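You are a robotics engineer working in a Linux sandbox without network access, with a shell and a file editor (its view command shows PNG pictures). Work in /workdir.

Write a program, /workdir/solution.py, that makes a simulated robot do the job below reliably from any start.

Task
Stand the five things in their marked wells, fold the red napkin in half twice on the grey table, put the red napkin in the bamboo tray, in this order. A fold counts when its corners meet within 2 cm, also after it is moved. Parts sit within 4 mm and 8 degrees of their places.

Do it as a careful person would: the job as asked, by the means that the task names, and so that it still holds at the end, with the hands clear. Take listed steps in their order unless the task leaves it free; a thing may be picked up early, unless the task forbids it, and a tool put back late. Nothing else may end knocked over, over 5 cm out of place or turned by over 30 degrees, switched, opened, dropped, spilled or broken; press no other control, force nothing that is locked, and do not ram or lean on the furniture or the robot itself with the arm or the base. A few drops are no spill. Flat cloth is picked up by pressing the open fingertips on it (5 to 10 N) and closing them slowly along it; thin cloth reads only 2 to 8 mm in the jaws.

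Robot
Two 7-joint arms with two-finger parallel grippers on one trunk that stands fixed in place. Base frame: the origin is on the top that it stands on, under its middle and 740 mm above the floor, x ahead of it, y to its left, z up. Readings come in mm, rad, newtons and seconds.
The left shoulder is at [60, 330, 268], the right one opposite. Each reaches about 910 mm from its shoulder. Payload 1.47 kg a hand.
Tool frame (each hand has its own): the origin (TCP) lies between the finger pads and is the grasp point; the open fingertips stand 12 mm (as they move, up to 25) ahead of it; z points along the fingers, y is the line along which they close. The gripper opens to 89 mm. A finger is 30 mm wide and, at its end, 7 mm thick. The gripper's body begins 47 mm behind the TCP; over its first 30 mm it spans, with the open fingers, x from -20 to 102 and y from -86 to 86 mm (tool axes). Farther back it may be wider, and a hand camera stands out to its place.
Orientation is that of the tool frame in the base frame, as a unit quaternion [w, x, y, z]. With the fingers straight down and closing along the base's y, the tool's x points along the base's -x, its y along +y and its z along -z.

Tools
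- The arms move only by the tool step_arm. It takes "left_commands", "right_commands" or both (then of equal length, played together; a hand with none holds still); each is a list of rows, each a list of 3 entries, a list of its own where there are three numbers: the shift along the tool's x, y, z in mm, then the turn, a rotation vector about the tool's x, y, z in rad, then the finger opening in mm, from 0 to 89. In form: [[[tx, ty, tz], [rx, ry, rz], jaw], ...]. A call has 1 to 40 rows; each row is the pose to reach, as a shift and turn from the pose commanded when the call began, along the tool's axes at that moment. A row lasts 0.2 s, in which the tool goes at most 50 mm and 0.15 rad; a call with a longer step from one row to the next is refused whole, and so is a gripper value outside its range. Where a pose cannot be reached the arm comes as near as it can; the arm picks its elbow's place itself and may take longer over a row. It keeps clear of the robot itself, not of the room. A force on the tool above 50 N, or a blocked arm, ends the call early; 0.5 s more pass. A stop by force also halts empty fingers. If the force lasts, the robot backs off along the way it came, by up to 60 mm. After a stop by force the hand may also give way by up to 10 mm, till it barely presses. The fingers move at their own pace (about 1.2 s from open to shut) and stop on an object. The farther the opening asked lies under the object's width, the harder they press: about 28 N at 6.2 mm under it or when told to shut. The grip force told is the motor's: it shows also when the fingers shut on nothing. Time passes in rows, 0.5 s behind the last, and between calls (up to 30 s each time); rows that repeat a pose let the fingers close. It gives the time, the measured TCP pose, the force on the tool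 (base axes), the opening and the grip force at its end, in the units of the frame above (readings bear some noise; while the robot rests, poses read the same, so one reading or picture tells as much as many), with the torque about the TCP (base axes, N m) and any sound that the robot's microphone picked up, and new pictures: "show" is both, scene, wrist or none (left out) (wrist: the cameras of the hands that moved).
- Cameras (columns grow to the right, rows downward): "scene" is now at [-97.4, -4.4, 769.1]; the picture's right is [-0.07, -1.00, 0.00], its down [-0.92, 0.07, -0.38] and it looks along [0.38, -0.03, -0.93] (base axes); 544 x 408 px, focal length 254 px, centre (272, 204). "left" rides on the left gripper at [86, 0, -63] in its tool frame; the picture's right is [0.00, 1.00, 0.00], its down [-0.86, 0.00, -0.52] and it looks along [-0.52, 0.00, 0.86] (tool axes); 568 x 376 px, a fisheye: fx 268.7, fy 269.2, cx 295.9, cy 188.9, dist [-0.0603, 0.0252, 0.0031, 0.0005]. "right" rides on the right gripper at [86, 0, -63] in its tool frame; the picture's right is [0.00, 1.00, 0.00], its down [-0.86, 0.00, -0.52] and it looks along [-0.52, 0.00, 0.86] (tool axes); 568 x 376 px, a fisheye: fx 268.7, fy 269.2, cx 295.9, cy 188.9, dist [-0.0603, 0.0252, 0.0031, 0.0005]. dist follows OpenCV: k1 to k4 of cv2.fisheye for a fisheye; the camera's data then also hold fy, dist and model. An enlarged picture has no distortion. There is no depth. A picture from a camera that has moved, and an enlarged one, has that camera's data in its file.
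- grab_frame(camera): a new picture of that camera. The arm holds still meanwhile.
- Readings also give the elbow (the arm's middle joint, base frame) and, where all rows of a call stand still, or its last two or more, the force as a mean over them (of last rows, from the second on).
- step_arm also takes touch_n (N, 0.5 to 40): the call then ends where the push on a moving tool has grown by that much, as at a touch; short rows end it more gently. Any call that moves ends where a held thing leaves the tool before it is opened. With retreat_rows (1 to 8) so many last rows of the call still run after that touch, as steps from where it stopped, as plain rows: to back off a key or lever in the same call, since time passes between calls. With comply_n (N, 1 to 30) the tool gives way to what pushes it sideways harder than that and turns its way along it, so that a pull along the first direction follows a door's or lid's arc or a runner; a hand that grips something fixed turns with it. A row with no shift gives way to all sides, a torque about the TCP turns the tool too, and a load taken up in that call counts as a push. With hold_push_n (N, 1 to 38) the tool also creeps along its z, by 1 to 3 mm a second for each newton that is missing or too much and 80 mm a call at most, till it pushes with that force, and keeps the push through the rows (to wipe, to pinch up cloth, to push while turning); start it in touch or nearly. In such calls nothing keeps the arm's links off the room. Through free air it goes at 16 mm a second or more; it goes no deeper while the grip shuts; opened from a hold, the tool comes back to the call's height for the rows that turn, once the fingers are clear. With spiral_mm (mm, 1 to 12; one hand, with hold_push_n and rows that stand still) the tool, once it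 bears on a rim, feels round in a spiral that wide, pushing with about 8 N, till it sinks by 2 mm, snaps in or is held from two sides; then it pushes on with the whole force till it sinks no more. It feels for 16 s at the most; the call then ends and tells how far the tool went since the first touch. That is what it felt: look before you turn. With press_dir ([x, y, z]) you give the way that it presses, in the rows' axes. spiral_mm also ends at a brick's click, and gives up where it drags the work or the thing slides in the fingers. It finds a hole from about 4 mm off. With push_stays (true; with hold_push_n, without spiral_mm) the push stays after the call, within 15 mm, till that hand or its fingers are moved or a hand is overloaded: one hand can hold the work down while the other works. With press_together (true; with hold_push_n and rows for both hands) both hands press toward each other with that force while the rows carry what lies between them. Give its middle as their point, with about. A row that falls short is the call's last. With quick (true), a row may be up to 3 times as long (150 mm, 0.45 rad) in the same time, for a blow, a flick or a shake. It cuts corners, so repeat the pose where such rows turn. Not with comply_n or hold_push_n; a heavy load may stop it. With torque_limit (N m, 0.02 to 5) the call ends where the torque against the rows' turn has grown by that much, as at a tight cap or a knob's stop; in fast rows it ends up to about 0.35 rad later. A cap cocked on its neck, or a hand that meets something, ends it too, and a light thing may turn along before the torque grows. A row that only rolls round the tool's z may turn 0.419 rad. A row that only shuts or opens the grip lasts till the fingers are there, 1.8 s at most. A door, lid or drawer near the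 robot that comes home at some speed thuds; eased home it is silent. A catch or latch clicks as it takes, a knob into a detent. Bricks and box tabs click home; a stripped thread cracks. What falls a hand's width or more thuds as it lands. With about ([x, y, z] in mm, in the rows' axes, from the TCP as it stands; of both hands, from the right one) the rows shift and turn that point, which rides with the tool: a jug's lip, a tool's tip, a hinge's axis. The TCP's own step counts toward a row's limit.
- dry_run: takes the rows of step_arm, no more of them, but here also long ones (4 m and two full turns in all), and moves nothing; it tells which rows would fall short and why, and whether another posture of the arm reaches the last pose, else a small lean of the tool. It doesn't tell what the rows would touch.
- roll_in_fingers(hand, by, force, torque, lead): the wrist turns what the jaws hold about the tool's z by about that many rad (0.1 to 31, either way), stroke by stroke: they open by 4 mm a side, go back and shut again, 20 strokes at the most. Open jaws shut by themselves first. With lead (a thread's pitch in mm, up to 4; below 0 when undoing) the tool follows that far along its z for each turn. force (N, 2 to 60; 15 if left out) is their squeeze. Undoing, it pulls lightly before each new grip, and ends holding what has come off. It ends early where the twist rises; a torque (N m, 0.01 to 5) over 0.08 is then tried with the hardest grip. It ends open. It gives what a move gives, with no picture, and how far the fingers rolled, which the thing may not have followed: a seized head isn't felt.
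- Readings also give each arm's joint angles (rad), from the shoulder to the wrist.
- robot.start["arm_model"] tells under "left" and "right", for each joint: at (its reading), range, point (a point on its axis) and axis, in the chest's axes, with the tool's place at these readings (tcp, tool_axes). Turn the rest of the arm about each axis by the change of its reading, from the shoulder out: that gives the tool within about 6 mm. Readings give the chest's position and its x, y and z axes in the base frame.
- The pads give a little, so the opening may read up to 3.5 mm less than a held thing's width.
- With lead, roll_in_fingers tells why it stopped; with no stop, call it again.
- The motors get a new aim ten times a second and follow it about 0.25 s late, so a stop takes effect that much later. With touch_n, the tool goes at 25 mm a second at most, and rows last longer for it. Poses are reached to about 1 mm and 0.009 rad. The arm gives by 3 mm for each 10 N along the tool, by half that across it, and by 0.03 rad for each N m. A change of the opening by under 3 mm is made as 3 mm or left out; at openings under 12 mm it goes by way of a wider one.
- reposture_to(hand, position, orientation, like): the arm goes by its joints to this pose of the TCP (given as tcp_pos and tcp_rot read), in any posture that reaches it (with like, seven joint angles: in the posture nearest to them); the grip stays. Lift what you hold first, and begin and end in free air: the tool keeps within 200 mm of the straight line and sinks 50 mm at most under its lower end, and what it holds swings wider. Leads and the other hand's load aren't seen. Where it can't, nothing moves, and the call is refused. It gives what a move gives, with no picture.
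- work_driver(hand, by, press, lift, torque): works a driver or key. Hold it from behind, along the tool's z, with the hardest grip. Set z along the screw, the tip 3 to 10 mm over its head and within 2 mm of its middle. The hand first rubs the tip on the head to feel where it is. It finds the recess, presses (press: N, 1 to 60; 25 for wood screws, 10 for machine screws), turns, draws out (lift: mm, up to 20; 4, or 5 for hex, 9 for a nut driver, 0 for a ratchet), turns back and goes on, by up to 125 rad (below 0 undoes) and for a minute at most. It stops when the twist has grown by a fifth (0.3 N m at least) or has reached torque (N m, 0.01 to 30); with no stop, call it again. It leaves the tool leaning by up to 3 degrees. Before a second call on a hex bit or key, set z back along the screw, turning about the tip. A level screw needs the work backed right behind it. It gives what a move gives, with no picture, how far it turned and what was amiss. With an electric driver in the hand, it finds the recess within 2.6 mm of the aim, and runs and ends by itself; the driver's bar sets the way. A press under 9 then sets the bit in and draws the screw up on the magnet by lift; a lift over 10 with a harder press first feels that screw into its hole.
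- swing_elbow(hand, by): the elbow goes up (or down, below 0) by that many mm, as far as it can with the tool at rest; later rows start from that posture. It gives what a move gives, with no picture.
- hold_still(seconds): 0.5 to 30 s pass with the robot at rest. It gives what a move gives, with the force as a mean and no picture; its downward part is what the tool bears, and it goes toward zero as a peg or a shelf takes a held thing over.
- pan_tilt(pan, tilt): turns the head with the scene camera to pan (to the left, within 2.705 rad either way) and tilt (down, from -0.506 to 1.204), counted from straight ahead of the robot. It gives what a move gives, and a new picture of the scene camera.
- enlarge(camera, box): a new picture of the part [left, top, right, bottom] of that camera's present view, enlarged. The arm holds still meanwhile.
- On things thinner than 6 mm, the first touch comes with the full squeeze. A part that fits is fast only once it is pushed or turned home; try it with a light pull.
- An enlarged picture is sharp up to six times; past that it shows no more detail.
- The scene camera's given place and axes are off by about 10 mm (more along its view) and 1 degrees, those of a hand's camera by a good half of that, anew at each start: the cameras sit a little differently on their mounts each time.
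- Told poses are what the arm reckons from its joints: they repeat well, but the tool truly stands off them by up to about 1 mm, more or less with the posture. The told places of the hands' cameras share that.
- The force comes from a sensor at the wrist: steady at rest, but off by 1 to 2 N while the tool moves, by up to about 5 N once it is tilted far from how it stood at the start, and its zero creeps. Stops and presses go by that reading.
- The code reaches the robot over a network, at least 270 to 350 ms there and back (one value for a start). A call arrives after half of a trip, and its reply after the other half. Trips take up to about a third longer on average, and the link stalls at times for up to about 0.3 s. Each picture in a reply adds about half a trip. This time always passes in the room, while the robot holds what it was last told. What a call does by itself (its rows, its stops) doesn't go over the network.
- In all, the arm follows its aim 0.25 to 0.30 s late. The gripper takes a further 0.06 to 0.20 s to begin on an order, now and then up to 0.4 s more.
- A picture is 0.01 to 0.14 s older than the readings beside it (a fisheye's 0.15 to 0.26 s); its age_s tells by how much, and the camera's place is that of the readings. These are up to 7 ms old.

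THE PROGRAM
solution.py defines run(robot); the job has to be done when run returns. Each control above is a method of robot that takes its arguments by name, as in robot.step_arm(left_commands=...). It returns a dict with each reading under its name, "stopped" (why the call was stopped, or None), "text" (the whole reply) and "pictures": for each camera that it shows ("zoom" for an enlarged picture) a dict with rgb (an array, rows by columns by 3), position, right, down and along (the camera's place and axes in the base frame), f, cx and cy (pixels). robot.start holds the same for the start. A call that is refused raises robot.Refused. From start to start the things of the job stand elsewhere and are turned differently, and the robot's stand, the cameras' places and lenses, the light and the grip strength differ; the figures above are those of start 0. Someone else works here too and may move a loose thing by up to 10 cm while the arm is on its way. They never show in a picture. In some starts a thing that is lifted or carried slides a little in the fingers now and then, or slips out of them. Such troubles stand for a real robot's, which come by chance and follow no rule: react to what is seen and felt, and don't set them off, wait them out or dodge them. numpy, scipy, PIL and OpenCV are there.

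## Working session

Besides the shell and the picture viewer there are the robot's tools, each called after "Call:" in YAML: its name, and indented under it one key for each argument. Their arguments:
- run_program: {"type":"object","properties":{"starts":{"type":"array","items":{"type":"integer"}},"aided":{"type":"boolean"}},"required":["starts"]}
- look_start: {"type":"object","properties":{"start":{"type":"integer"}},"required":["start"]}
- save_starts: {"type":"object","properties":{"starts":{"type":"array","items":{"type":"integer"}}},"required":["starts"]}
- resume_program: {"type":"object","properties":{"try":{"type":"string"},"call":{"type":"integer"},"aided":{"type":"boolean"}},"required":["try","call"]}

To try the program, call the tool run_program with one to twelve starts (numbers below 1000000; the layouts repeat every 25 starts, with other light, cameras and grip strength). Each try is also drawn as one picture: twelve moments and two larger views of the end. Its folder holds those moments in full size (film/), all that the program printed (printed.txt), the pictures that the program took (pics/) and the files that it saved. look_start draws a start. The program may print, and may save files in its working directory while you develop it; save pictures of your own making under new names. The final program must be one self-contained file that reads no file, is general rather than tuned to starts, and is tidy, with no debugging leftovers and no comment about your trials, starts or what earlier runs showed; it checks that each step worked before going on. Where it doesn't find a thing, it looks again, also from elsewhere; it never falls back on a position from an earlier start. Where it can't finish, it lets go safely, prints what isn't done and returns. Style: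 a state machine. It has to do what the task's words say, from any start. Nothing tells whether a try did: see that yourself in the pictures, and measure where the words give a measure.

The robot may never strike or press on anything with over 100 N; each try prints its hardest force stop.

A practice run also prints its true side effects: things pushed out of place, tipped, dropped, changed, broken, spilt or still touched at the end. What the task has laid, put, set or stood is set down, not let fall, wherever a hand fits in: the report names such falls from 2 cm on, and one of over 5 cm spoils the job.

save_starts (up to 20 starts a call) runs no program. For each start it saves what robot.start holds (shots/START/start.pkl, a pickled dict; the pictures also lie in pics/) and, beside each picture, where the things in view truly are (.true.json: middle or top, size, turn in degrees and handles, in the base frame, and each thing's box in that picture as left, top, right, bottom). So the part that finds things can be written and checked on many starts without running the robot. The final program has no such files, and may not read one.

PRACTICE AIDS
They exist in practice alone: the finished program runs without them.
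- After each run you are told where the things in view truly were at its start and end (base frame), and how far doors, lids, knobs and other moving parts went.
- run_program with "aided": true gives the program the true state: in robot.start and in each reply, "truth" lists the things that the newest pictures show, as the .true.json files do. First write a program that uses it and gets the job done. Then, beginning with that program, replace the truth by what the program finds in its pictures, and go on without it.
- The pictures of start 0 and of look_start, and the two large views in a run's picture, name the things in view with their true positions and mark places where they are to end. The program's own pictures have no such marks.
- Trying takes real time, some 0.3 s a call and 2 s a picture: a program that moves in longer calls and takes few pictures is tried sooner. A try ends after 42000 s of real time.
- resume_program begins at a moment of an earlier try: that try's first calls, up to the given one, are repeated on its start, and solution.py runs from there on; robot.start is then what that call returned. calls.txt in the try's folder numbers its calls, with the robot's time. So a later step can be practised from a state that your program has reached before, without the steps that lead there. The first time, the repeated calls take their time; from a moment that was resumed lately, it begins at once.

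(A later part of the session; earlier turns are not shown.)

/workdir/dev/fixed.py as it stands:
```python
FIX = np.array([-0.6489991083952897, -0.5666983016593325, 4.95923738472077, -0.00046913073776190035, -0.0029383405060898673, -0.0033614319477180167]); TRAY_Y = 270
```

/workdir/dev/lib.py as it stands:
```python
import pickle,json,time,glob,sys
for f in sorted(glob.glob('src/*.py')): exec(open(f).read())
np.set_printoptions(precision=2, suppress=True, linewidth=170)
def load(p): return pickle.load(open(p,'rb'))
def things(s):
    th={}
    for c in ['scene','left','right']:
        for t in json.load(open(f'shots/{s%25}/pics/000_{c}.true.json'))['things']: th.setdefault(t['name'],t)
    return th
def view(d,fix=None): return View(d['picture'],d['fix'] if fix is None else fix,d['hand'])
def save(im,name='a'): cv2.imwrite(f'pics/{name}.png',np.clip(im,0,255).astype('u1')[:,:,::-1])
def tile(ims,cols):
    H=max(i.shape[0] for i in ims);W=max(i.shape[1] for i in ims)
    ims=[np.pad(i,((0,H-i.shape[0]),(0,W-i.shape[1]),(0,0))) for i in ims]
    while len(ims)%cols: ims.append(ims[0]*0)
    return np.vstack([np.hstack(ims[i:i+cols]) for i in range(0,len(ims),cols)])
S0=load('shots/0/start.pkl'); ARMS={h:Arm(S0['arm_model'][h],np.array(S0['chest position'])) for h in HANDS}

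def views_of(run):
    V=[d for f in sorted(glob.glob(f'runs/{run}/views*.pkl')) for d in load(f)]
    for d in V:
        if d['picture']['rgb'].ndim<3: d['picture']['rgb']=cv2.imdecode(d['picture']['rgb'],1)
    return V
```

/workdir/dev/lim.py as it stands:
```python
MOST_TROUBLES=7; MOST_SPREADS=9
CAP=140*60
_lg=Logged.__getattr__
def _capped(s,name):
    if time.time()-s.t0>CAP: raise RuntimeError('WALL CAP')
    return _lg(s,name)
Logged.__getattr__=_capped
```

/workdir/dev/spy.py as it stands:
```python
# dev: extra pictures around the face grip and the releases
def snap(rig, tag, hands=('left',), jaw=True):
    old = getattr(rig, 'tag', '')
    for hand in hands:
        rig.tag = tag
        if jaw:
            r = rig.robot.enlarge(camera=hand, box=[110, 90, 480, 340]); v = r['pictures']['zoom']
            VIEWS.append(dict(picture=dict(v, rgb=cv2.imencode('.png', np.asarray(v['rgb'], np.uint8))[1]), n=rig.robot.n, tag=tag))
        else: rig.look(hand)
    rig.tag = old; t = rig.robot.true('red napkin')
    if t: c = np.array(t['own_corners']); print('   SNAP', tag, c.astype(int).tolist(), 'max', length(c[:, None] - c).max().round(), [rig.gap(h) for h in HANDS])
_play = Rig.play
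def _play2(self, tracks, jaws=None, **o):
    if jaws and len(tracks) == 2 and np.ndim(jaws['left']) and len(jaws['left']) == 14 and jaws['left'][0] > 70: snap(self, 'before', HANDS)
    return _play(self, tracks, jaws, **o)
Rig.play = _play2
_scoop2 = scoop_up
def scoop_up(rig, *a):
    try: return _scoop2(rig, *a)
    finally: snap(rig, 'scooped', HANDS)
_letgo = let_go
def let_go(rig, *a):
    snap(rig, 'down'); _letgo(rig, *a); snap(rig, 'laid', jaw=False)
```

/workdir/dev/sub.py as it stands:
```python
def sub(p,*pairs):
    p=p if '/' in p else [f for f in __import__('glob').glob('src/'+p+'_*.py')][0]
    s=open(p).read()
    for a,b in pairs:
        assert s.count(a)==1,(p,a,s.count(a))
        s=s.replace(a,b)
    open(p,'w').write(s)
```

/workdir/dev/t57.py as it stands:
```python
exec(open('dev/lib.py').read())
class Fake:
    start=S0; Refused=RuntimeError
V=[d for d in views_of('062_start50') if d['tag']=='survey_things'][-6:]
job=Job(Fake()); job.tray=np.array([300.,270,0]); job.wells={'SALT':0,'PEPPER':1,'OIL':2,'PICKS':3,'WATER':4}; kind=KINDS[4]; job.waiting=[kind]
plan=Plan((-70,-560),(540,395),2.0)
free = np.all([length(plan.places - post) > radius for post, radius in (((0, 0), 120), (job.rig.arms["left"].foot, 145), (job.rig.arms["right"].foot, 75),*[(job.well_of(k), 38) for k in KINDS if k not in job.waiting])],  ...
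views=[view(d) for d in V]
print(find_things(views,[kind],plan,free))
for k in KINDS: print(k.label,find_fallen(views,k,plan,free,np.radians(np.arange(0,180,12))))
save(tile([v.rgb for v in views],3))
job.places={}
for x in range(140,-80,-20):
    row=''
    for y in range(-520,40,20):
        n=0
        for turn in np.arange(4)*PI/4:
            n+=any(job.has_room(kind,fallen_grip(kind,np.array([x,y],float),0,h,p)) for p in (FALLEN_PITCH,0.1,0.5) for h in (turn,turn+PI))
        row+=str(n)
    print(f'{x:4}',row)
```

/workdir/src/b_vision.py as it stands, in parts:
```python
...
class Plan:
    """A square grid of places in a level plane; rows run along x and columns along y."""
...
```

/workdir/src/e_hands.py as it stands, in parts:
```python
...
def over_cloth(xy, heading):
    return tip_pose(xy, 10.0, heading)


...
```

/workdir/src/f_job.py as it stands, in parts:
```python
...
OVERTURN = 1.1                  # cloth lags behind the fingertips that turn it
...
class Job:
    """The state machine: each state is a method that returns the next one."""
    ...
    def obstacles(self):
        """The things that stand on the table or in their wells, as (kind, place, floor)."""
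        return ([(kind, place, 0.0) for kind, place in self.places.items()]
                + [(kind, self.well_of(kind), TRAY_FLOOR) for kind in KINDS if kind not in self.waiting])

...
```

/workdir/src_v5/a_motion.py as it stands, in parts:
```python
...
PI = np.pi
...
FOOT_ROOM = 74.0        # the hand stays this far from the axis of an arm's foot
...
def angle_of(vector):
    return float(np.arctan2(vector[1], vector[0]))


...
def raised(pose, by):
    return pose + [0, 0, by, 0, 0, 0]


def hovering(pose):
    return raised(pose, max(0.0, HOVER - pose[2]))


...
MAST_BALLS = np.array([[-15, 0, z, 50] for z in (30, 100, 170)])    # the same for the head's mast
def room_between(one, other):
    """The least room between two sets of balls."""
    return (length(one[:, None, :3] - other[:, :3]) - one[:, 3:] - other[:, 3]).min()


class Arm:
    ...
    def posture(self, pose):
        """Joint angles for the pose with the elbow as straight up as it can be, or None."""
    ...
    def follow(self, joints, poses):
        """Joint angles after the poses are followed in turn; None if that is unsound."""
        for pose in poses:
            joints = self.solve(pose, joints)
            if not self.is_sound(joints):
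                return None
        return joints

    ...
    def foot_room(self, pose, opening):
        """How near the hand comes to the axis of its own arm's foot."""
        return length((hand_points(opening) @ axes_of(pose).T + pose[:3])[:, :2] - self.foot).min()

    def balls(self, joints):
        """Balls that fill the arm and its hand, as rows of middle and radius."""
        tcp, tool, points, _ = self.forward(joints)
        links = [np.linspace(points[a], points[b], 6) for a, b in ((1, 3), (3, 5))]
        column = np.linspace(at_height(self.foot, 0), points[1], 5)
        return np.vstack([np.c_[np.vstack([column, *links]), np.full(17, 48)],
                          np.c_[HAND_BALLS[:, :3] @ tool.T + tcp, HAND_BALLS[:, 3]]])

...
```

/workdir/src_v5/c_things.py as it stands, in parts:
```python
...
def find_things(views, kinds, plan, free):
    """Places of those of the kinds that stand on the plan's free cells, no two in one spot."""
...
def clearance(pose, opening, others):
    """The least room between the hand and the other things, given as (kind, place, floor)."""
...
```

```bash
cd /workdir && python3 - <<'E'
import sys; sys.path.insert(0,'dev')
from sub import sub
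sub('f',('''        views, plan = [], Plan((40, -560), (540, self.tray[1] + 125 if self.in_doubt else 60), 2.0)
''','''        views, plan = [], Plan((-56, -560), (540, self.tray[1] + 125 if self.in_doubt else 60), 2.0)
'''),
('''find_things(views, self.waiting, plan, free)''','''find_things(views, self.waiting, plan, free & (plan.places[..., 0] > 40))'''),
('''        return (clearance(pose, kind.opening, self.obstacles()) > 4 and arm.foot_room(pose, kind.opening) > FOOT_ROOM
                and all(arm.posture(stop) is not None for stop in (pose, hovering(pose))))
''','''        if clearance(pose, kind.opening, self.obstacles()) < 4 or arm.foot_room(pose, kind.opening) < FOOT_ROOM:
            return False
        postures = [arm.posture(stop) for stop in (pose, hovering(pose))]
        return all(joints is not None and room_between(arm.balls(joints), MAST_BALLS) > 0 for joints in postures)
'''))
E
python3 dev/t57.py; cat runs/062_start50/log.txt | head -60
```

```text
{}
PICKS (np.float64(0.05403779458554974), array([180., 148.]), np.float64(0.4188790204786391))
WATER (np.float64(0.09024125857555429), array([196., 162.]), np.float64(0.0))
OIL (np.float64(0.12218290181708767), array([  30., -186.]), np.float64(2.5132741228718345))
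PEPPER (np.float64(0.11014883523766023), array([  26., -184.]), np.float64(2.303834612632515))
SALT (np.float64(0.1994880244050115), array([  26., -184.]), np.float64(2.303834612632515))
 140 4443322000000223344444444444
 120 4443321000000123344444444444
 100 4443310000000013344444444444
  80 4443310000000013344444444334
  60 4433210000000012334344443333
  40 4443210000000012344234422212
  20 4443220000000022343244330000
   0 4444220100001022443344220000
 -20 4444322110011223443344330000
 -40 4444333212212333443444320000
 -60 4444433333333334444444432000
STATE locate_tray 0.0 call 0
STATE measure_wells 10.1 call 4
STATE survey_things 28.4 call 13
STATE pick 45.5 call 22
   top PICKS 0.0 [7.32 1.93]
STATE carry 59.1 call 29
STATE place 63.6 call 30
   top PICKS 95.0 [ 1.61 -0.57]
   feel True [([194.0, 296.7, 70.4], 3.4, [0.5, -0.2, 1.5])]
STATE check_seat 75.5 call 37
   top PICKS 5.0 [-0.67  1.06]
STATE survey_things 78.1 call 40
STATE pick 94.8 call 49
   top WATER 0.0 [2.22 0.3 ]
STATE carry 106.9 call 56
STATE place 112.2 call 57
   top WATER 95.0 [ 3.43 -2.12]
   feel True [([189.7, 350.1, 91.6], 16.6, [0.1, 0.1, 1.5])]
   feel True [([190.8, 351.3, 91.1], 16.1, [0.0, -0.2, 1.5])]
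   feel True [([190.7, 352.7, 91.1], 16.1, [-0.1, -0.1, 1.3])]
   feel True [([188.8, 352.1, 91.3], 16.3, [0.5, 0.1, 1.5])]
   feel True [([187.0, 350.4, 91.3], 16.3, [0.1, 0.0, 1.5])]
   feel True [([188.3, 349.5, 91.2], 16.2, [0.1, 0.0, 1.1])]
   feel True [([190.3, 348.2, 90.9], 15.9, [0.1, -0.2, 1.2])]
   feel True [([189.9, 348.7, 90.0], 15.0, [-0.1, 0.0, 1.0])]
   feel False [([194.8, 350.3, 76.9], 1.9, [-0.1, 0.0, 2.8])]
STATE check_seat 161.7 call 86
   top WATER 5.0 [2.09 0.82]
STATE survey_things 164.2 call 89
STATE pick 182.4 call 98
   top OIL 0.0 [ 1.28 -2.55]
STATE carry 196.2 call 105
STATE place 201.4 call 106
   top OIL 95.0 [ 1.46 -0.8 ]
   feel True [([194.2, 251.2, 72.9], 17.9, [0.3, -0.4, 0.9])]
   feel True [([194.0, 251.5, 72.4], 17.4, [0.2, 0.0, 0.6])]
   feel True [([194.3, 252.7, 73.6], 18.6, [0.0, -0.4, 0.8])]
   feel True [([191.8, 253.2, 74.0], 19.0, [0.1, 0.3, 1.2])]
   feel True [([191.6, 251.4, 74.1], 19.1, [-0.1, 0.8, 1.3])]
   feel True [([192.5, 250.0, 74.0], 19.0, [0.0, 0.0, 1.4])]
   feel True [([194.0, 249.4, 60.1], 5.1, [-0.2, 0.3, 1.3])]
STATE check_seat 240.5 call 131
   top OIL 5.0 [ 0.31 -0.75]
STATE survey_things 243.1 call 134
STATE pick 259.5 call 143
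   top PEPPER 0.0 [-1.7  -0.29]
STATE carry 271.7 call 150
Trouble: stopped in row 5 (right hand): the held thing left the tool; the commanded pose is now the measured one
STATE recover 273.4 call 151
STATE locate_tray 276.0 call 153
STATE measure_wells 280.9 call 156
STATE survey_things 298.8 call 165
STATE pick 329.0 call 183
   top PEPPER 0.0 [-4.34 -1.41]
STATE carry 343.5 call 189
STATE place 348.7 call 190
   top PEPPER 95.0 [ 0.84 -0.47]
   feel True [([194.9, 201.9, 62.7], 3.7, [-0.4, -0.1, 1.3])]
STATE check_seat 361.6 call 197
   top PEPPER 5.0 [0.17 1.69]
```

```bash
cd /workdir && sed -i 's/MOST_SPREADS=9/MOST_SPREADS=11/' dev/lim.py && python3 -m pyflakes --version 2>/dev/null; cat > dev/t63.py <<'E'
exec(open('dev/lib.py').read())
class Fake:
    start=S0; Refused=RuntimeError
job=Job(Fake()); arm=job.rig.arms['right']
for m in ((260,-100),(280,-30),(240,-150),(330,-120)):
  for e in (-0.3,0,0.3):
    m=np.array(m,float); turn=OVERTURN*(PI+e); h=angle_of(m-arm.foot)+turn/2
    P=[over_cloth(m,h-s*turn) for s in np.linspace(0,1,20)]
    j=arm.posture(raised(P[0],125)); k=arm.follow(j,P); print(m,e,j,k)
E
python3 dev/t63.py; python3 dev/t46.py "d['run'][:3]=='060' and d['k']>0" 2>&1 | tail -3; python3 build.py dev/log.py dev/fixed.py dev/trace.py dev/spy.py dev/lim.py
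```

```text
[ 260. -100.] -0.3 [ 0.85 -0.49  0.    2.71  0.    0.92 -1.56] [ 0.59 -0.1   0.29  2.84  0.07  0.4   1.51]
[ 260. -100.] 0 [ 0.85 -0.49  0.    2.71  0.    0.92 -1.73] [ 0.56 -0.1   0.32  2.84  0.08  0.4   1.67]
[ 260. -100.] 0.3 [ 0.85 -0.49  0.    2.71  0.    0.92 -1.89] [ 0.53 -0.1   0.35  2.84  0.09  0.4   1.83]
[280. -30.] -0.3 [ 0.94 -0.23  0.    2.5   0.    0.87 -1.56] [ 1.17  0.09 -0.22  2.61  0.05  0.45  1.53]
[280. -30.] 0 [ 0.94 -0.23  0.    2.5   0.    0.87 -1.73] [ 1.19  0.09 -0.25  2.61  0.05  0.45  1.69]
[280. -30.] 0.3 [ 0.94 -0.23  0.    2.5   0.    0.87 -1.89] [ 1.22  0.09 -0.27  2.61  0.06  0.45  1.85]
[ 240. -150.] -0.3 [ 0.79 -0.72  0.    2.85  0.    1.   -1.56] None
[ 240. -150.] 0 [ 0.79 -0.72  0.    2.85  0.    1.   -1.73] None
[ 240. -150.] 0.3 [ 0.79 -0.72  0.    2.85  0.    1.   -1.89] None
[ 330. -120.] -0.3 [ 0.66 -0.34  0.    2.6   0.    0.88 -1.56] [ 0.68  0.01 -0.02  2.71  0.    0.42  1.56]
[ 330. -120.] 0 [ 0.66 -0.34  0.    2.6   0.    0.88 -1.73] [ 0.69  0.01 -0.03  2.71  0.    0.42  1.73]
[ 330. -120.] 0.3 [ 0.66 -0.34  0.    2.6   0.    0.88 -1.89] [ 0.69  0.01 -0.03  2.71  0.    0.42  1.89]
    if lies_open(o): plan=next((w for e in middle_lines(o,job.tips) for w in job.safe_ways(halvings(e,job.free_limit()-205))),None); what='fold'
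       ~~~~~~~~~^^^
TypeError: lies_open() missing 2 required positional arguments: 'stroked' and 'slack'
2199 lines
```

Call:
run_program:
  starts: [59,60,61,62,63,64,65,66,67,68,69,70]
  aided: true

```text
start 59: the program ran to its end; ended at 1176 s after 514 calls; force stops 0; side effects: none; picture: runs/064_start59/film.png
truly, at the start (base frame, mm): salt shaker middle [361.0, -404.0, 32.0], turned 144.0 degrees; pepper shaker middle [326.0, -347.0, 32.0], turned -86.0 degrees; oil cruet middle [206.0, -293.0, 38.0], turned 124.0 degrees; toothpick case middle [432.0, -283.0, 36.0], turned 7.0 degrees; water cup middle [387.0, -212.0, 36.0], turned 179.0 degrees; red napkin middle [278.0, -18.0, 17.0], its own corners [[245.0, -89.0, 5.0], [171.0, -16.0, 19.0], [210.0, 87.0, 1.0], [431.0, -29.0, 1.0]], 36% lying open; grey table top [153.0, -15.0, 0.0], turned -90.0 degrees; taste tray top [341.0, 270.0, 5.0], turned 90.0 degrees; hand grip middle [285.0, -560.0, 6.0], turned 90.0 degrees; seed catcher middle [285.0, -655.0, 10.0], turned 90.0 degrees; cap nut middle [195.0, -555.0, 9.0], turned -90.0 degrees; juice cup middle [285.0, -745.0, 20.0], turned 90.0 degrees; crossbar middle [205.0, -685.0, 9.0], turned 90.0 degrees
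truly, at the end (base frame, mm): salt shaker middle [188.0, 169.0, 37.0], turned -171.0 degrees; pepper shaker middle [188.0, 215.0, 37.0], turned -83.0 degrees; oil cruet middle [188.0, 263.0, 43.0], turned 142.0 degrees; toothpick case middle [188.0, 308.0, 41.0], turned 32.0 degrees; water cup middle [187.0, 359.0, 41.0], turned -170.0 degrees; red napkin middle [349.0, -74.0, 6.0], its own corners [[457.0, -222.0, 1.0], [200.0, -226.0, 11.0], [196.0, 95.0, 1.0], [421.0, 50.0, 6.0]], 83% lying open; grey table top [153.0, -15.0, 0.0], turned -90.0 degrees; taste tray top [341.0, 270.0, 5.0], turned 90.0 degrees; red mailer left inner wall middle [345.0, 624.0, 2.0], turned to 0.0 degrees (shut 90.0, open 0.0); red mailer left wall top middle [345.0, 657.0, 2.0], turned to 0.0 degrees (shut 90.0, open 0.0); red mailer left outer wall middle [345.0, 691.0, 2.0], turned to -0.0 degrees (shut 90.0, open 0.0); red mailer left front ear middle [426.0, 702.0, 2.0], turned to -0.0 degrees (shut 90.0, open 0.0); sea salt tin middle [301.0, 525.0, 9.0], turned 176.0 degrees; red mailer left back ear middle [263.0, 702.0, 2.0], turned to 0.0 degrees (shut 90.0, open 0.0); red mailer middle [345.0, 810.0, 2.0], turned 90.0 degrees; red mailer front wall middle [427.0, 810.0, 2.0], turned to 0.0 degrees (shut 90.0, open 0.0)
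truly, parts that move: red mailer left wall top turns from 90 (shut) to 0 (open) degrees: 0 at the start, 0 to 0 on the way, 0 at the end; red mailer left inner wall turns from 90 (shut) to 0 (open) degrees: 0 at the start, 0 to 0 on the way, 0 at the end; red mailer left outer wall turns from 90 (shut) to 0 (open) degrees: -0 at the start, -0 to -0 on the way, -0 at the end; red mailer left front ear turns from 90 (shut) to 0 (open) degrees: -0 at the start, -0 to -0 on the way, -0 at the end; red mailer front wall turns from 90 (shut) to 0 (open) degrees: 0 at the start, 0 to 0 on the way, 0 at the end; red mailer left lid wing turns from 90 (shut) to 0 (open) degrees: 0 at the start, 0 to 0 on the way, 0 at the end; red mailer back wall turns from 90 (shut) to 0 (open) degrees: -0 at the start, -0 to -0 on the way, -0 at the end; red mailer left back ear turns from 90 (shut) to 0 (open) degrees: 0 at the start, 0 to 0 on the way, 0 at the end

start 60: the program ran to its end; ended at 1289 s after 555 calls; force stops 0; side effects: none; picture: runs/064_start60/film.png
truly, at the start (base frame, mm): salt shaker middle [304.0, -366.0, 32.0], turned -12.0 degrees; pepper shaker middle [410.0, -281.0, 32.0], turned -41.0 degrees; oil cruet middle [424.0, -378.0, 38.0], turned 56.0 degrees; toothpick case middle [142.0, -229.0, 36.0], turned -60.0 degrees; water cup middle [306.0, -287.0, 36.0], turned 63.0 degrees; red napkin middle [272.0, -54.0, 18.0], its own corners [[254.0, -73.0, 1.0], [199.0, -16.0, 1.0], [258.0, 69.0, 1.0], [338.0, -150.0, 1.0]], 31% lying open; grey table top [153.0, -15.0, 0.0], turned -90.0 degrees; taste tray top [341.0, 270.0, 5.0], turned 90.0 degrees; bamboo tray middle [301.0, 270.0, 10.0], turned 90.0 degrees; hand grip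 middle [285.0, -560.0, 6.0], turned 90.0 degrees; cap nut middle [195.0, -555.0, 9.0], turned -90.0 degrees
truly, at the end (base frame, mm): salt shaker middle [188.0, 168.0, 37.0], turned 28.0 degrees; pepper shaker middle [189.0, 214.0, 37.0], turned -18.0 degrees; oil cruet middle [188.0, 263.0, 43.0], turned 95.0 degrees; toothpick case middle [187.0, 308.0, 41.0], turned -96.0 degrees; water cup middle [187.0, 359.0, 41.0], turned 84.0 degrees; red napkin middle [283.0, -57.0, 13.0], its own corners [[263.0, -138.0, 7.0], [304.0, -215.0, 24.0], [342.0, -93.0, 23.0], [292.0, 34.0, 25.0]], 31% lying open; grey table top [153.0, -15.0, 0.0], turned -90.0 degrees; taste tray top [340.0, 270.0, 5.0], turned 90.0 degrees; red mailer left inner wall middle [345.0, 624.0, 2.0], turned to 0.0 degrees (shut 90.0, open 0.0); red mailer left wall top middle [345.0, 657.0, 2.0], turned to 0.0 degrees (shut 90.0, open 0.0); red mailer left outer wall middle [345.0, 691.0, 2.0], turned to -0.0 degrees (shut 90.0, open 0.0); red mailer left front ear middle [426.0, 702.0, 2.0], turned to -0.0 degrees (shut 90.0, open 0.0); sea salt tin middle [301.0, 525.0, 9.0], turned 176.0 degrees; red mailer left back ear middle [263.0, 702.0, 2.0], turned to 0.0 degrees (shut 90.0, open 0.0); red mailer middle [345.0, 810.0, 2.0], turned 90.0 degrees; red mailer front wall middle [427.0, 810.0, 2.0], turned to 0.0 degrees (shut 90.0, open 0.0)
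truly, parts that move: red mailer left inner wall turns from 90 (shut) to 0 (open) degrees: 0 at the start, 0 to 0 on the way, 0 at the end; red mailer left outer wall turns from 90 (shut) to 0 (open) degrees: -0 at the start, -0 to -0 on the way, -0 at the end; red mailer left front ear turns from 90 (shut) to 0 (open) degrees: -0 at the start, -0 to -0 on the way, -0 at the end; red mailer front wall turns from 90 (shut) to 0 (open) degrees: 0 at the start, 0 to 0 on the way, 0 at the end; red mailer left lid wing turns from 90 (shut) to 0 (open) degrees: 0 at the start, 0 to 0 on the way, 0 at the end; red mailer lid turns from 90 (shut) to 0 (open) degrees: -0 at the start, -0 to -0 on the way, -0 at the end; red mailer left wall top turns from 90 (shut) to 0 (open) degrees: 0 at the start, 0 to 0 on the way, 0 at the end; red mailer left back ear turns from 90 (shut) to 0 (open) degrees: 0 at the start, 0 to 0 on the way, 0 at the end

start 61: the program ran to its end; ended at 1349 s after 621 calls; force stops 0; side effects: none; picture: runs/064_start61/film.png
truly, at the start (base frame, mm): salt shaker middle [318.0, -351.0, 32.0], turned 96.0 degrees; pepper shaker middle [449.0, -274.0, 32.0], turned 166.0 degrees; oil cruet middle [257.0, -265.0, 38.0], turned 100.0 degrees; toothpick case middle [441.0, -345.0, 36.0], turned -108.0 degrees; water cup middle [212.0, -386.0, 36.0], turned 164.0 degrees; red napkin middle [261.0, -110.0, 19.0], its own corners [[250.0, -168.0, 1.0], [146.0, -79.0, 30.0], [213.0, 8.0, 1.0], [392.0, -174.0, 4.0]], 33% lying open; grey table top [153.0, -65.0, 0.0], turned -90.0 degrees; taste tray top [341.0, 220.0, 5.0], turned 90.0 degrees; hand grip middle [285.0, -610.0, 6.0], turned 90.0 degrees; bamboo tray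 middle [301.0, 220.0, 10.0], turned 90.0 degrees; cap nut middle [195.0, -605.0, 9.0], turned -90.0 degrees; seed catcher middle [285.0, -705.0, 10.0], turned 90.0 degrees
truly, at the end (base frame, mm): salt shaker middle [187.0, 120.0, 37.0], turned 120.0 degrees; pepper shaker middle [188.0, 167.0, 37.0], turned -164.0 degrees; oil cruet middle [187.0, 215.0, 43.0], turned -29.0 degrees; toothpick case middle [187.0, 259.0, 41.0], turned -74.0 degrees; water cup middle [187.0, 309.0, 41.0], turned -144.0 degrees; red napkin middle [331.0, -117.0, 3.0], its own corners [[168.0, 47.0, 4.0], [228.0, -210.0, 1.0], [490.0, -259.0, 1.0], [496.0, 37.0, 1.0]], 85% lying open; grey table top [153.0, -65.0, 0.0], turned -90.0 degrees; taste tray top [340.0, 220.0, 5.0], turned 90.0 degrees; red mailer left outer wall middle [345.0, 641.0, 2.0], turned to -0.0 degrees (shut 90.0, open 0.0); red mailer left wall top middle [345.0, 607.0, 2.0], turned to 0.0 degrees (shut 90.0, open 0.0); red mailer left front ear middle [426.0, 652.0, 2.0], turned to -0.0 degrees (shut 90.0, open 0.0); red mailer left inner wall middle [345.0, 574.0, 2.0], turned to 0.0 degrees (shut 90.0, open 0.0); red mailer left back ear middle [263.0, 652.0, 2.0], turned to 0.0 degrees (shut 90.0, open 0.0); red mailer middle [345.0, 760.0, 2.0], turned 90.0 degrees; red mailer front wall middle [427.0, 760.0, 2.0], turned to 0.0 degrees (shut 90.0, open 0.0); red mailer back wall middle [261.0, 760.0, 2.0], turned to -0.0 degrees (shut 90.0, open 0.0)
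truly, parts that move: red mailer left inner wall turns from 90 (shut) to 0 (open) degrees: 0 at the start, 0 to 0 on the way, 0 at the end; red mailer back wall turns from 90 (shut) to 0 (open) degrees: -0 at the start, -0 to -0 on the way, -0 at the end; red mailer left lid wing turns from 90 (shut) to 0 (open) degrees: 0 at the start, 0 to 0 on the way, 0 at the end; red mailer lid turns from 90 (shut) to 0 (open) degrees: -0 at the start, -0 to -0 on the way, -0 at the end; red mailer right outer wall turns from 90 (shut) to 0 (open) degrees: -0 at the start, -0 to -0 on the way, -0 at the end; red mailer right back ear turns from 90 (shut) to 0 (open) degrees: 0 at the start, 0 to 0 on the way, 0 at the end; red mailer left outer wall turns from 90 (shut) to 0 (open) degrees: -0 at the start, -0 to -0 on the way, -0 at the end; red mailer left wall top turns from 90 (shut) to 0 (open) degrees: 0 at the start, 0 to 0 on the way, 0 at the end

start 62: the program ran to its end; ended at 1000 s after 438 calls; force stops 0; side effects: none; picture: runs/064_start62/film.png
truly, at the start (base frame, mm): salt shaker middle [178.0, -387.0, 32.0], turned 91.0 degrees; pepper shaker middle [429.0, -420.0, 32.0], turned 105.0 degrees; oil cruet middle [419.0, -341.0, 38.0], turned 148.0 degrees; toothpick case middle [453.0, -173.0, 36.0], turned 109.0 degrees; water cup middle [236.0, -294.0, 36.0], turned -24.0 degrees; red napkin middle [295.0, -65.0, 15.0], its own corners [[273.0, -86.0, 1.0], [205.0, -13.0, 8.0], [288.0, 46.0, 1.0], [377.0, -157.0, 1.0]], 30% lying open; grey table top [153.0, -15.0, 0.0], turned -90.0 degrees; taste tray top [341.0, 270.0, 5.0], turned 90.0 degrees; hand grip middle [285.0, -560.0, 6.0], turned 90.0 degrees; bamboo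 tray middle [301.0, 270.0, 10.0], turned 90.0 degrees; seed catcher middle [285.0, -655.0, 10.0], turned 90.0 degrees; cap nut middle [195.0, -555.0, 9.0], turned -90.0 degrees
truly, at the end (base frame, mm): salt shaker middle [187.0, 170.0, 37.0], turned 139.0 degrees; pepper shaker middle [187.0, 217.0, 37.0], turned 155.0 degrees; oil cruet middle [188.0, 265.0, 43.0], turned -116.0 degrees; toothpick case middle [187.0, 309.0, 41.0], turned 117.0 degrees; water cup middle [187.0, 360.0, 41.0], turned -4.0 degrees; red napkin middle [337.0, 250.0, 7.0], its own corners [[411.0, 169.0, 12.0], [417.0, 173.0, 6.0], [418.0, 174.0, 7.0], [420.0, 174.0, 15.0]], 27% lying open; grey table top [153.0, -15.0, 0.0], turned -90.0 degrees; taste tray top [340.0, 270.0, 5.0], turned 90.0 degrees; red mailer left inner wall middle [345.0, 624.0, 2.0], turned to 0.0 degrees (shut 90.0, open 0.0); red mailer left wall top middle [345.0, 657.0, 2.0], turned to 0.0 degrees (shut 90.0, open 0.0); red mailer left outer wall middle [345.0, 691.0, 2.0], turned to -0.0 degrees (shut 90.0, open 0.0); red mailer left front ear middle [426.0, 702.0, 2.0], turned to -0.0 degrees (shut 90.0, open 0.0); sea salt tin middle [301.0, 525.0, 9.0], turned 176.0 degrees; red mailer left back ear middle [263.0, 702.0, 2.0], turned to 0.0 degrees (shut 90.0, open 0.0); red mailer middle [345.0, 810.0, 2.0], turned 90.0 degrees; red mailer front wall middle [427.0, 810.0, 2.0], turned to 0.0 degrees (shut 90.0, open 0.0)
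truly, parts that move: red mailer left wall top turns from 90 (shut) to 0 (open) degrees: 0 at the start, 0 to 0 on the way, 0 at the end; red mailer left inner wall turns from 90 (shut) to 0 (open) degrees: 0 at the start, 0 to 0 on the way, 0 at the end; red mailer left outer wall turns from 90 (shut) to 0 (open) degrees: -0 at the start, -0 to -0 on the way, -0 at the end; red mailer left front ear turns from 90 (shut) to 0 (open) degrees: -0 at the start, -0 to -0 on the way, -0 at the end; red mailer front wall turns from 90 (shut) to 0 (open) degrees: 0 at the start, 0 to 0 on the way, 0 at the end; red mailer right front ear turns from 90 (shut) to 0 (open) degrees: -0 at the start, -0 to -0 on the way, -0 at the end; red mailer left back ear turns from 90 (shut) to 0 (open) degrees: 0 at the start, 0 to 0 on the way, 0 at the end; red mailer back wall turns from 90 (shut) to 0 (open) degrees: -0 at the start, -0 to -0 on the way, -0 at the end

start 63: the program ran to its end; ended at 1317 s after 589 calls; force stops 0; side effects: none; picture: runs/064_start63/film.png
truly, at the start (base frame, mm): salt shaker middle [341.0, -261.0, 32.0], turned -125.0 degrees; pepper shaker middle [218.0, -204.0, 32.0], turned -9.0 degrees; oil cruet middle [374.0, -450.0, 38.0], turned 9.0 degrees; toothpick case middle [188.0, -428.0, 36.0], turned 8.0 degrees; water cup middle [416.0, -346.0, 36.0], turned 105.0 degrees; red napkin middle [249.0, -69.0, 17.0], its own corners [[226.0, -95.0, 1.0], [147.0, -51.0, 20.0], [232.0, 50.0, 1.0], [335.0, -126.0, 1.0]], 31% lying open; grey table top [154.0, -15.0, 0.0], turned -90.0 degrees; taste tray top [340.0, 270.0, 5.0], turned 90.0 degrees; hand grip middle [286.0, -560.0, 6.0], turned 90.0 degrees; seed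 catcher middle [285.0, -655.0, 10.0], turned 90.0 degrees; cap nut middle [196.0, -555.0, 9.0], turned -90.0 degrees; juice cup middle [286.0, -745.0, 20.0], turned 90.0 degrees; crossbar middle [206.0, -685.0, 9.0], turned 90.0 degrees
truly, at the end (base frame, mm): salt shaker middle [190.0, 170.0, 37.0], turned -107.0 degrees; pepper shaker middle [188.0, 217.0, 37.0], turned -17.0 degrees; oil cruet middle [189.0, 264.0, 43.0], turned 61.0 degrees; toothpick case middle [188.0, 309.0, 41.0], turned 79.0 degrees; water cup middle [188.0, 360.0, 41.0], turned 139.0 degrees; red napkin middle [338.0, 243.0, 8.0], its own corners [[426.0, 168.0, 20.0], [406.0, 166.0, 6.0], [405.0, 171.0, 10.0], [417.0, 169.0, 6.0]], 27% lying open; grey table top [154.0, -15.0, 0.0], turned -90.0 degrees; taste tray top [341.0, 270.0, 5.0], turned 90.0 degrees; red mailer left inner wall middle [344.0, 624.0, 2.0], turned to 0.0 degrees (shut 90.0, open 0.0); red mailer left wall top middle [344.0, 657.0, 2.0], turned to 0.0 degrees (shut 90.0, open 0.0); red mailer left outer wall middle [344.0, 691.0, 2.0], turned to -0.0 degrees (shut 90.0, open 0.0); red mailer left front ear middle [426.0, 702.0, 2.0], turned to -0.0 degrees (shut 90.0, open 0.0); sea salt tin middle [301.0, 525.0, 9.0], turned 176.0 degrees; red mailer left back ear middle [263.0, 702.0, 2.0], turned to 0.0 degrees (shut 90.0, open 0.0); red mailer middle [344.0, 810.0, 2.0], turned 90.0 degrees; red mailer front wall middle [427.0, 810.0, 2.0], turned to 0.0 degrees (shut 90.0, open 0.0)
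truly, parts that move: red mailer left inner wall turns from 90 (shut) to 0 (open) degrees: 0 at the start, 0 to 0 on the way, 0 at the end; red mailer left front ear turns from 90 (shut) to 0 (open) degrees: -0 at the start, -0 to -0 on the way, -0 at the end; red mailer left lid wing turns from 90 (shut) to 0 (open) degrees: 0 at the start, 0 to 0 on the way, 0 at the end; red mailer back wall turns from 90 (shut) to 0 (open) degrees: -0 at the start, -0 to -0 on the way, -0 at the end; red mailer lid turns from 90 (shut) to 0 (open) degrees: -0 at the start, -0 to -0 on the way, -0 at the end; red mailer left wall top turns from 90 (shut) to 0 (open) degrees: 0 at the start, 0 to 0 on the way, 0 at the end; red mailer left outer wall turns from 90 (shut) to 0 (open) degrees: -0 at the start, -0 to -0 on the way, -0 at the end; red mailer left back ear turns from 90 (shut) to 0 (open) degrees: 0 at the start, 0 to 0 on the way, 0 at the end

start 64: the program ran to its end; ended at 833 s after 380 calls; force stops 0; side effects: none; picture: runs/064_start64/film.png
truly, at the start (base frame, mm): salt shaker middle [227.0, -360.0, 32.0], turned -15.0 degrees; pepper shaker middle [329.0, -342.0, 32.0], turned -91.0 degrees; oil cruet middle [410.0, -435.0, 38.0], turned 173.0 degrees; toothpick case middle [338.0, -393.0, 36.0], turned 178.0 degrees; water cup middle [231.0, -272.0, 36.0], turned -147.0 degrees; red napkin middle [250.0, -139.0, 19.0], its own corners [[218.0, -178.0, 1.0], [135.0, -112.0, 23.0], [194.0, -50.0, 1.0], [373.0, -195.0, 1.0]], 32% lying open; grey table top [153.0, -65.0, 0.0], turned -90.0 degrees; taste tray top [341.0, 220.0, 5.0], turned 90.0 degrees; hand grip middle [285.0, -610.0, 6.0], turned 90.0 degrees; cap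 nut middle [195.0, -605.0, 9.0], turned -90.0 degrees; washer middle [85.0, -601.0, 17.0], turned 90.0 degrees; seed catcher middle [285.0, -705.0, 10.0], turned 90.0 degrees; washer middle [85.0, -647.0, 17.0], turned 90.0 degrees; press spindle middle [85.0, -700.0, 49.0], turned 90.0 degrees; crossbar middle [205.0, -735.0, 9.0], turned 90.0 degrees; bamboo tray middle [301.0, 220.0, 10.0], turned 90.0 degrees
truly, at the end (base frame, mm): salt shaker middle [188.0, 119.0, 37.0], turned 26.0 degrees; pepper shaker middle [187.0, 166.0, 37.0], turned -57.0 degrees; oil cruet middle [187.0, 214.0, 43.0], turned -139.0 degrees; toothpick case middle [187.0, 259.0, 41.0], turned -139.0 degrees; water cup middle [187.0, 309.0, 41.0], turned -136.0 degrees; red napkin middle [337.0, 198.0, 9.0], its own corners [[420.0, 122.0, 15.0], [389.0, 133.0, 19.0], [418.0, 129.0, 6.0], [413.0, 118.0, 9.0]], 25% lying open; grey table top [153.0, -65.0, 0.0], turned -90.0 degrees; taste tray top [340.0, 220.0, 5.0], turned 90.0 degrees; red mailer left outer wall middle [345.0, 641.0, 2.0], turned to -0.0 degrees (shut 90.0, open 0.0); red mailer left wall top middle [345.0, 607.0, 2.0], turned to 0.0 degrees (shut 90.0, open 0.0); red mailer left front ear middle [426.0, 652.0, 2.0], turned to -0.0 degrees (shut 90.0, open 0.0); red mailer left inner wall middle [345.0, 574.0, 2.0], turned to 0.0 degrees (shut 90.0, open 0.0); red mailer left back ear middle [263.0, 652.0, 2.0], turned to 0.0 degrees (shut 90.0, open 0.0); red mailer middle [345.0, 760.0, 2.0], turned 90.0 degrees; red mailer front wall middle [427.0, 760.0, 2.0], turned to 0.0 degrees (shut 90.0, open 0.0); red mailer back wall middle [261.0, 760.0, 2.0], turned to -0.0 degrees (shut 90.0, open 0.0)
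truly, parts that move: red mailer left inner wall turns from 90 (shut) to 0 (open) degrees: 0 at the start, 0 to 0 on the way, 0 at the end; red mailer back wall turns from 90 (shut) to 0 (open) degrees: -0 at the start, -0 to -0 on the way, -0 at the end; red mailer left lid wing turns from 90 (shut) to 0 (open) degrees: 0 at the start, 0 to 0 on the way, 0 at the end; red mailer lid turns from 90 (shut) to 0 (open) degrees: -0 at the start, -0 to -0 on the way, -0 at the end; red mailer tuck flap turns from 90 (shut) to 0 (open) degrees: -0 at the start, -0 to -0 on the way, -0 at the end; red mailer left outer wall turns from 90 (shut) to 0 (open) degrees: -0 at the start, -0 to -0 on the way, -0 at the end; red mailer left wall top turns from 90 (shut) to 0 (open) degrees: 0 at the start, 0 to 0 on the way, 0 at the end; red mailer left front ear turns from 90 (shut) to 0 (open) degrees: -0 at the start, -0 to -0 on the way, -0 at the end

start 65: the program ran to its end; ended at 1157 s after 507 calls; force stops 0; side effects: none; picture: runs/064_start65/film.png
truly, at the start (base frame, mm): salt shaker middle [447.0, -479.0, 32.0], turned 35.0 degrees; pepper shaker middle [285.0, -352.0, 32.0], turned -36.0 degrees; oil cruet middle [382.0, -396.0, 38.0], turned -89.0 degrees; toothpick case middle [430.0, -337.0, 36.0], turned 3.0 degrees; water cup middle [151.0, -222.0, 36.0], turned -63.0 degrees; red napkin middle [281.0, -102.0, 20.0], its own corners [[247.0, -151.0, 1.0], [180.0, -69.0, 16.0], [289.0, 33.0, 1.0], [349.0, -169.0, 1.0]], 31% lying open; grey table top [154.0, -65.0, 0.0], turned -90.0 degrees; taste tray top [340.0, 220.0, 5.0], turned 90.0 degrees; hand grip middle [286.0, -610.0, 6.0], turned 90.0 degrees; bamboo tray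 middle [300.0, 220.0, 10.0], turned 90.0 degrees; cap nut middle [196.0, -605.0, 9.0], turned -90.0 degrees
truly, at the end (base frame, mm): salt shaker middle [203.0, 134.0, 37.0], turned 94.0 degrees; pepper shaker middle [197.0, 179.0, 37.0], turned 8.0 degrees; oil cruet middle [190.0, 227.0, 43.0], turned -22.0 degrees; toothpick case middle [184.0, 273.0, 41.0], turned -5.0 degrees; water cup middle [178.0, 323.0, 41.0], turned -90.0 degrees; red napkin middle [309.0, -109.0, 5.0], its own corners [[474.0, 51.0, 1.0], [459.0, -246.0, 3.0], [149.0, -229.0, 1.0], [226.0, -2.0, 14.0]], 84% lying open; grey table top [154.0, -65.0, 0.0], turned -90.0 degrees; taste tray top [340.0, 255.0, 5.0], turned 98.0 degrees; red mailer left outer wall middle [344.0, 641.0, 2.0], turned to -0.0 degrees (shut 90.0, open 0.0); red mailer left wall top middle [344.0, 607.0, 2.0], turned to 0.0 degrees (shut 90.0, open 0.0); red mailer left front ear middle [426.0, 652.0, 2.0], turned to -0.0 degrees (shut 90.0, open 0.0); red mailer left inner wall middle [344.0, 574.0, 2.0], turned to 0.0 degrees (shut 90.0, open 0.0); red mailer left back ear middle [263.0, 652.0, 2.0], turned to 0.0 degrees (shut 90.0, open 0.0); red mailer middle [344.0, 760.0, 2.0], turned 90.0 degrees; red mailer front wall middle [427.0, 760.0, 2.0], turned to 0.0 degrees (shut 90.0, open 0.0); red mailer back wall middle [261.0, 760.0, 2.0], turned to -0.0 degrees (shut 90.0, open 0.0)
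truly, parts that move: red mailer left outer wall turns from 90 (shut) to 0 (open) degrees: -0 at the start, -0 to -0 on the way, -0 at the end; red mailer left wall top turns from 90 (shut) to 0 (open) degrees: 0 at the start, 0 to 0 on the way, 0 at the end; red mailer left front ear turns from 90 (shut) to 0 (open) degrees: -0 at the start, -0 to -0 on the way, -0 at the end; red mailer left inner wall turns from 90 (shut) to 0 (open) degrees: 0 at the start, 0 to 0 on the way, 0 at the end; red mailer left back ear turns from 90 (shut) to 0 (open) degrees: 0 at the start, 0 to 0 on the way, 0 at the end; red mailer front wall turns from 90 (shut) to 0 (open) degrees: 0 at the start, 0 to 0 on the way, 0 at the end; red mailer back wall turns from 90 (shut) to 0 (open) degrees: -0 at the start, -0 to -0 on the way, -0 at the end

start 66: the program ran to its end; ended at 1082 s after 469 calls; force stops 0; side effects: none; picture: runs/064_start66/film.png
truly, at the start (base frame, mm): salt shaker middle [186.0, -168.0, 32.0], turned 30.0 degrees; pepper shaker middle [420.0, -394.0, 32.0], turned 86.0 degrees; oil cruet middle [346.0, -354.0, 38.0], turned 132.0 degrees; toothpick case middle [205.0, -378.0, 36.0], turned 76.0 degrees; water cup middle [375.0, -237.0, 36.0], turned 92.0 degrees; red napkin middle [321.0, -29.0, 20.0], its own corners [[302.0, -73.0, 1.0], [213.0, -13.0, 23.0], [289.0, 76.0, 1.0], [450.0, -89.0, 4.0]], 30% lying open; grey table top [153.0, -15.0, 0.0], turned -90.0 degrees; taste tray top [341.0, 270.0, 5.0], turned 90.0 degrees; hand grip middle [285.0, -560.0, 6.0], turned 90.0 degrees; seed catcher middle [285.0, -655.0, 10.0], turned 90.0 degrees; cap nut middle [195.0, -555.0, 9.0], turned -90.0 degrees; juice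 cup middle [285.0, -745.0, 20.0], turned 90.0 degrees; bamboo tray middle [301.0, 270.0, 10.0], turned 90.0 degrees; crossbar middle [205.0, -685.0, 9.0], turned 90.0 degrees
truly, at the end (base frame, mm): salt shaker middle [188.0, 169.0, 37.0], turned 8.0 degrees; pepper shaker middle [188.0, 216.0, 37.0], turned 128.0 degrees; oil cruet middle [187.0, 263.0, 43.0], turned 176.0 degrees; toothpick case middle [187.0, 308.0, 41.0], turned 127.0 degrees; water cup middle [188.0, 360.0, 41.0], turned 106.0 degrees; red napkin middle [326.0, 18.0, 14.0], its own corners [[226.0, 78.0, 29.0], [248.0, -55.0, 1.0], [400.0, -72.0, 28.0], [422.0, -24.0, 1.0]], 33% lying open; grey table top [153.0, -15.0, 0.0], turned -90.0 degrees; taste tray top [340.0, 270.0, 5.0], turned 90.0 degrees; red mailer left inner wall middle [345.0, 624.0, 2.0], turned to 0.0 degrees (shut 90.0, open 0.0); red mailer left wall top middle [345.0, 657.0, 2.0], turned to 0.0 degrees (shut 90.0, open 0.0); red mailer left outer wall middle [345.0, 691.0, 2.0], turned to -0.0 degrees (shut 90.0, open 0.0); red mailer left front ear middle [426.0, 702.0, 2.0], turned to -0.0 degrees (shut 90.0, open 0.0); sea salt tin middle [301.0, 525.0, 9.0], turned 176.0 degrees; red mailer left back ear middle [263.0, 702.0, 2.0], turned to 0.0 degrees (shut 90.0, open 0.0); red mailer middle [345.0, 810.0, 2.0], turned 90.0 degrees; red mailer front wall middle [427.0, 810.0, 2.0], turned to 0.0 degrees (shut 90.0, open 0.0)
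truly, parts that move: red mailer left wall top turns from 90 (shut) to 0 (open) degrees: 0 at the start, 0 to 0 on the way, 0 at the end; red mailer left inner wall turns from 90 (shut) to 0 (open) degrees: 0 at the start, 0 to 0 on the way, 0 at the end; red mailer left outer wall turns from 90 (shut) to 0 (open) degrees: -0 at the start, -0 to -0 on the way, -0 at the end; red mailer left front ear turns from 90 (shut) to 0 (open) degrees: -0 at the start, -0 to -0 on the way, -0 at the end; red mailer front wall turns from 90 (shut) to 0 (open) degrees: 0 at the start, 0 to 0 on the way, 0 at the end; red mailer left lid wing turns from 90 (shut) to 0 (open) degrees: 0 at the start, 0 to 0 on the way, 0 at the end; red mailer left back ear turns from 90 (shut) to 0 (open) degrees: 0 at the start, 0 to 0 on the way, 0 at the end; red mailer lid turns from 90 (shut) to 0 (open) degrees: -0 at the start, -0 to -0 on the way, -0 at the end

start 67: the program ran to its end; ended at 836 s after 374 calls; force stops 0; side effects: none; picture: runs/064_start67/film.png
truly, at the start (base frame, mm): salt shaker middle [430.0, -211.0, 32.0], turned 27.0 degrees; pepper shaker middle [216.0, -187.0, 32.0], turned 47.0 degrees; oil cruet middle [359.0, -304.0, 38.0], turned 61.0 degrees; toothpick case middle [475.0, -420.0, 36.0], turned -155.0 degrees; water cup middle [394.0, -393.0, 36.0], turned 111.0 degrees; red napkin middle [312.0, -84.0, 18.0], its own corners [[287.0, -110.0, 1.0], [208.0, -35.0, 29.0], [278.0, 32.0, 1.0], [426.0, -142.0, 1.0]], 32% lying open; grey table top [153.0, -15.0, 0.0], turned -90.0 degrees; taste tray top [340.0, 270.0, 5.0], turned 90.0 degrees; hand grip middle [286.0, -560.0, 6.0], turned 90.0 degrees; cap nut middle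 [195.0, -555.0, 9.0], turned -90.0 degrees; seed catcher middle [285.0, -655.0, 10.0], turned 90.0 degrees; bamboo tray middle [300.0, 270.0, 10.0], turned 90.0 degrees
truly, at the end (base frame, mm): salt shaker middle [187.0, 170.0, 37.0], turned 40.0 degrees; pepper shaker middle [189.0, 215.0, 37.0], turned 36.0 degrees; oil cruet middle [188.0, 264.0, 43.0], turned 86.0 degrees; toothpick case middle [189.0, 310.0, 41.0], turned -114.0 degrees; water cup middle [188.0, 360.0, 41.0], turned 153.0 degrees; red napkin middle [334.0, 248.0, 7.0], its own corners [[418.0, 171.0, 14.0], [405.0, 172.0, 11.0], [413.0, 170.0, 6.0], [411.0, 167.0, 12.0]], 27% lying open; grey table top [153.0, -15.0, 0.0], turned -90.0 degrees; taste tray top [340.0, 270.0, 5.0], turned 90.0 degrees; red mailer left inner wall middle [344.0, 624.0, 2.0], turned to 0.0 degrees (shut 90.0, open 0.0); red mailer left wall top middle [344.0, 657.0, 2.0], turned to 0.0 degrees (shut 90.0, open 0.0); red mailer left outer wall middle [344.0, 691.0, 2.0], turned to -0.0 degrees (shut 90.0, open 0.0); red mailer left front ear middle [426.0, 702.0, 2.0], turned to -0.0 degrees (shut 90.0, open 0.0); sea salt tin middle [300.0, 525.0, 9.0], turned 176.0 degrees; red mailer left back ear middle [263.0, 702.0, 2.0], turned to 0.0 degrees (shut 90.0, open 0.0); red mailer middle [344.0, 810.0, 2.0], turned 90.0 degrees; red mailer front wall middle [427.0, 810.0, 2.0], turned to 0.0 degrees (shut 90.0, open 0.0)
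truly, parts that move: red mailer left inner wall turns from 90 (shut) to 0 (open) degrees: 0 at the start, 0 to 0 on the way, 0 at the end; red mailer left wall top turns from 90 (shut) to 0 (open) degrees: 0 at the start, 0 to 0 on the way, 0 at the end; red mailer left outer wall turns from 90 (shut) to 0 (open) degrees: -0 at the start, -0 to -0 on the way, -0 at the end; red mailer left front ear turns from 90 (shut) to 0 (open) degrees: -0 at the start, -0 to -0 on the way, -0 at the end; red mailer front wall turns from 90 (shut) to 0 (open) degrees: 0 at the start, 0 to 0 on the way, 0 at the end; red mailer left lid wing turns from 90 (shut) to 0 (open) degrees: 0 at the start, 0 to 0 on the way, 0 at the end; red mailer left back ear turns from 90 (shut) to 0 (open) degrees: 0 at the start, 0 to 0 on the way, 0 at the end; red mailer lid turns from 90 (shut) to 0 (open) degrees: -0 at the start, -0 to -0 on the way, -0 at the end

start 68: the program ran to its end; ended at 706 s after 326 calls; force stops 0; side effects: none; picture: runs/064_start68/film.png
truly, at the start (base frame, mm): salt shaker middle [440.0, -320.0, 32.0], turned -139.0 degrees; pepper shaker middle [457.0, -425.0, 32.0], turned 130.0 degrees; oil cruet middle [347.0, -340.0, 38.0], turned -45.0 degrees; toothpick case middle [406.0, -230.0, 36.0], turned -31.0 degrees; water cup middle [211.0, -404.0, 36.0], turned -60.0 degrees; red napkin middle [330.0, -41.0, 18.0], its own corners [[300.0, -71.0, 1.0], [216.0, -1.0, 23.0], [323.0, 92.0, 1.0], [412.0, -85.0, 1.0]], 33% lying open; grey table top [154.0, -15.0, 0.0], turned -90.0 degrees; taste tray top [340.0, 270.0, 5.0], turned 90.0 degrees; spacer tube middle [86.0, -705.0, 53.0], turned 90.0 degrees; crossbar middle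 [206.0, -685.0, 9.0], turned 90.0 degrees; juice cup middle [286.0, -745.0, 20.0], turned 90.0 degrees; press spindle middle [86.0, -650.0, 49.0], turned 90.0 degrees; seed catcher middle [285.0, -655.0, 10.0], turned 90.0 degrees; spacer tube middle [86.0, -755.0, 53.0], turned 90.0 degrees; star nut middle [149.0, -675.0, 9.0], turned -90.0 degrees; star nut middle [149.0, -750.0, 9.0], turned -90.0 degrees
truly, at the end (base frame, mm): salt shaker middle [190.0, 169.0, 37.0], turned -110.0 degrees; pepper shaker middle [189.0, 216.0, 37.0], turned 174.0 degrees; oil cruet middle [189.0, 264.0, 43.0], turned -11.0 degrees; toothpick case middle [189.0, 309.0, 41.0], turned -16.0 degrees; water cup middle [189.0, 360.0, 41.0], turned -4.0 degrees; red napkin middle [334.0, 245.0, 7.0], its own corners [[420.0, 168.0, 7.0], [412.0, 170.0, 10.0], [415.0, 168.0, 6.0], [414.0, 166.0, 6.0]], 26% lying open; grey table top [154.0, -15.0, 0.0], turned -90.0 degrees; taste tray top [341.0, 270.0, 5.0], turned 90.0 degrees; red mailer left inner wall middle [344.0, 624.0, 2.0], turned to 0.0 degrees (shut 90.0, open 0.0); red mailer left wall top middle [344.0, 657.0, 2.0], turned to 0.0 degrees (shut 90.0, open 0.0); red mailer left outer wall middle [344.0, 691.0, 2.0], turned to -0.0 degrees (shut 90.0, open 0.0); red mailer left front ear middle [426.0, 702.0, 2.0], turned to -0.0 degrees (shut 90.0, open 0.0); sea salt tin middle [301.0, 525.0, 9.0], turned 176.0 degrees; red mailer left back ear middle [263.0, 702.0, 2.0], turned to 0.0 degrees (shut 90.0, open 0.0); red mailer middle [344.0, 810.0, 2.0], turned 90.0 degrees; red mailer front wall middle [427.0, 810.0, 2.0], turned to 0.0 degrees (shut 90.0, open 0.0)
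truly, parts that move: red mailer left inner wall turns from 90 (shut) to 0 (open) degrees: 0 at the start, 0 to 0 on the way, 0 at the end; red mailer left front ear turns from 90 (shut) to 0 (open) degrees: -0 at the start, -0 to -0 on the way, -0 at the end; red mailer left lid wing turns from 90 (shut) to 0 (open) degrees: 0 at the start, 0 to 0 on the way, 0 at the end; red mailer back wall turns from 90 (shut) to 0 (open) degrees: -0 at the start, -0 to -0 on the way, -0 at the end; red mailer lid turns from 90 (shut) to 0 (open) degrees: -0 at the start, -0 to -0 on the way, -0 at the end; red mailer left wall top turns from 90 (shut) to 0 (open) degrees: 0 at the start, 0 to 0 on the way, 0 at the end; red mailer left outer wall turns from 90 (shut) to 0 (open) degrees: -0 at the start, -0 to -0 on the way, -0 at the end; red mailer left back ear turns from 90 (shut) to 0 (open) degrees: 0 at the start, 0 to 0 on the way, 0 at the end

start 69: the program ran to its end; ended at 859 s after 387 calls; force stops 0; side effects: none; picture: runs/064_start69/film.png
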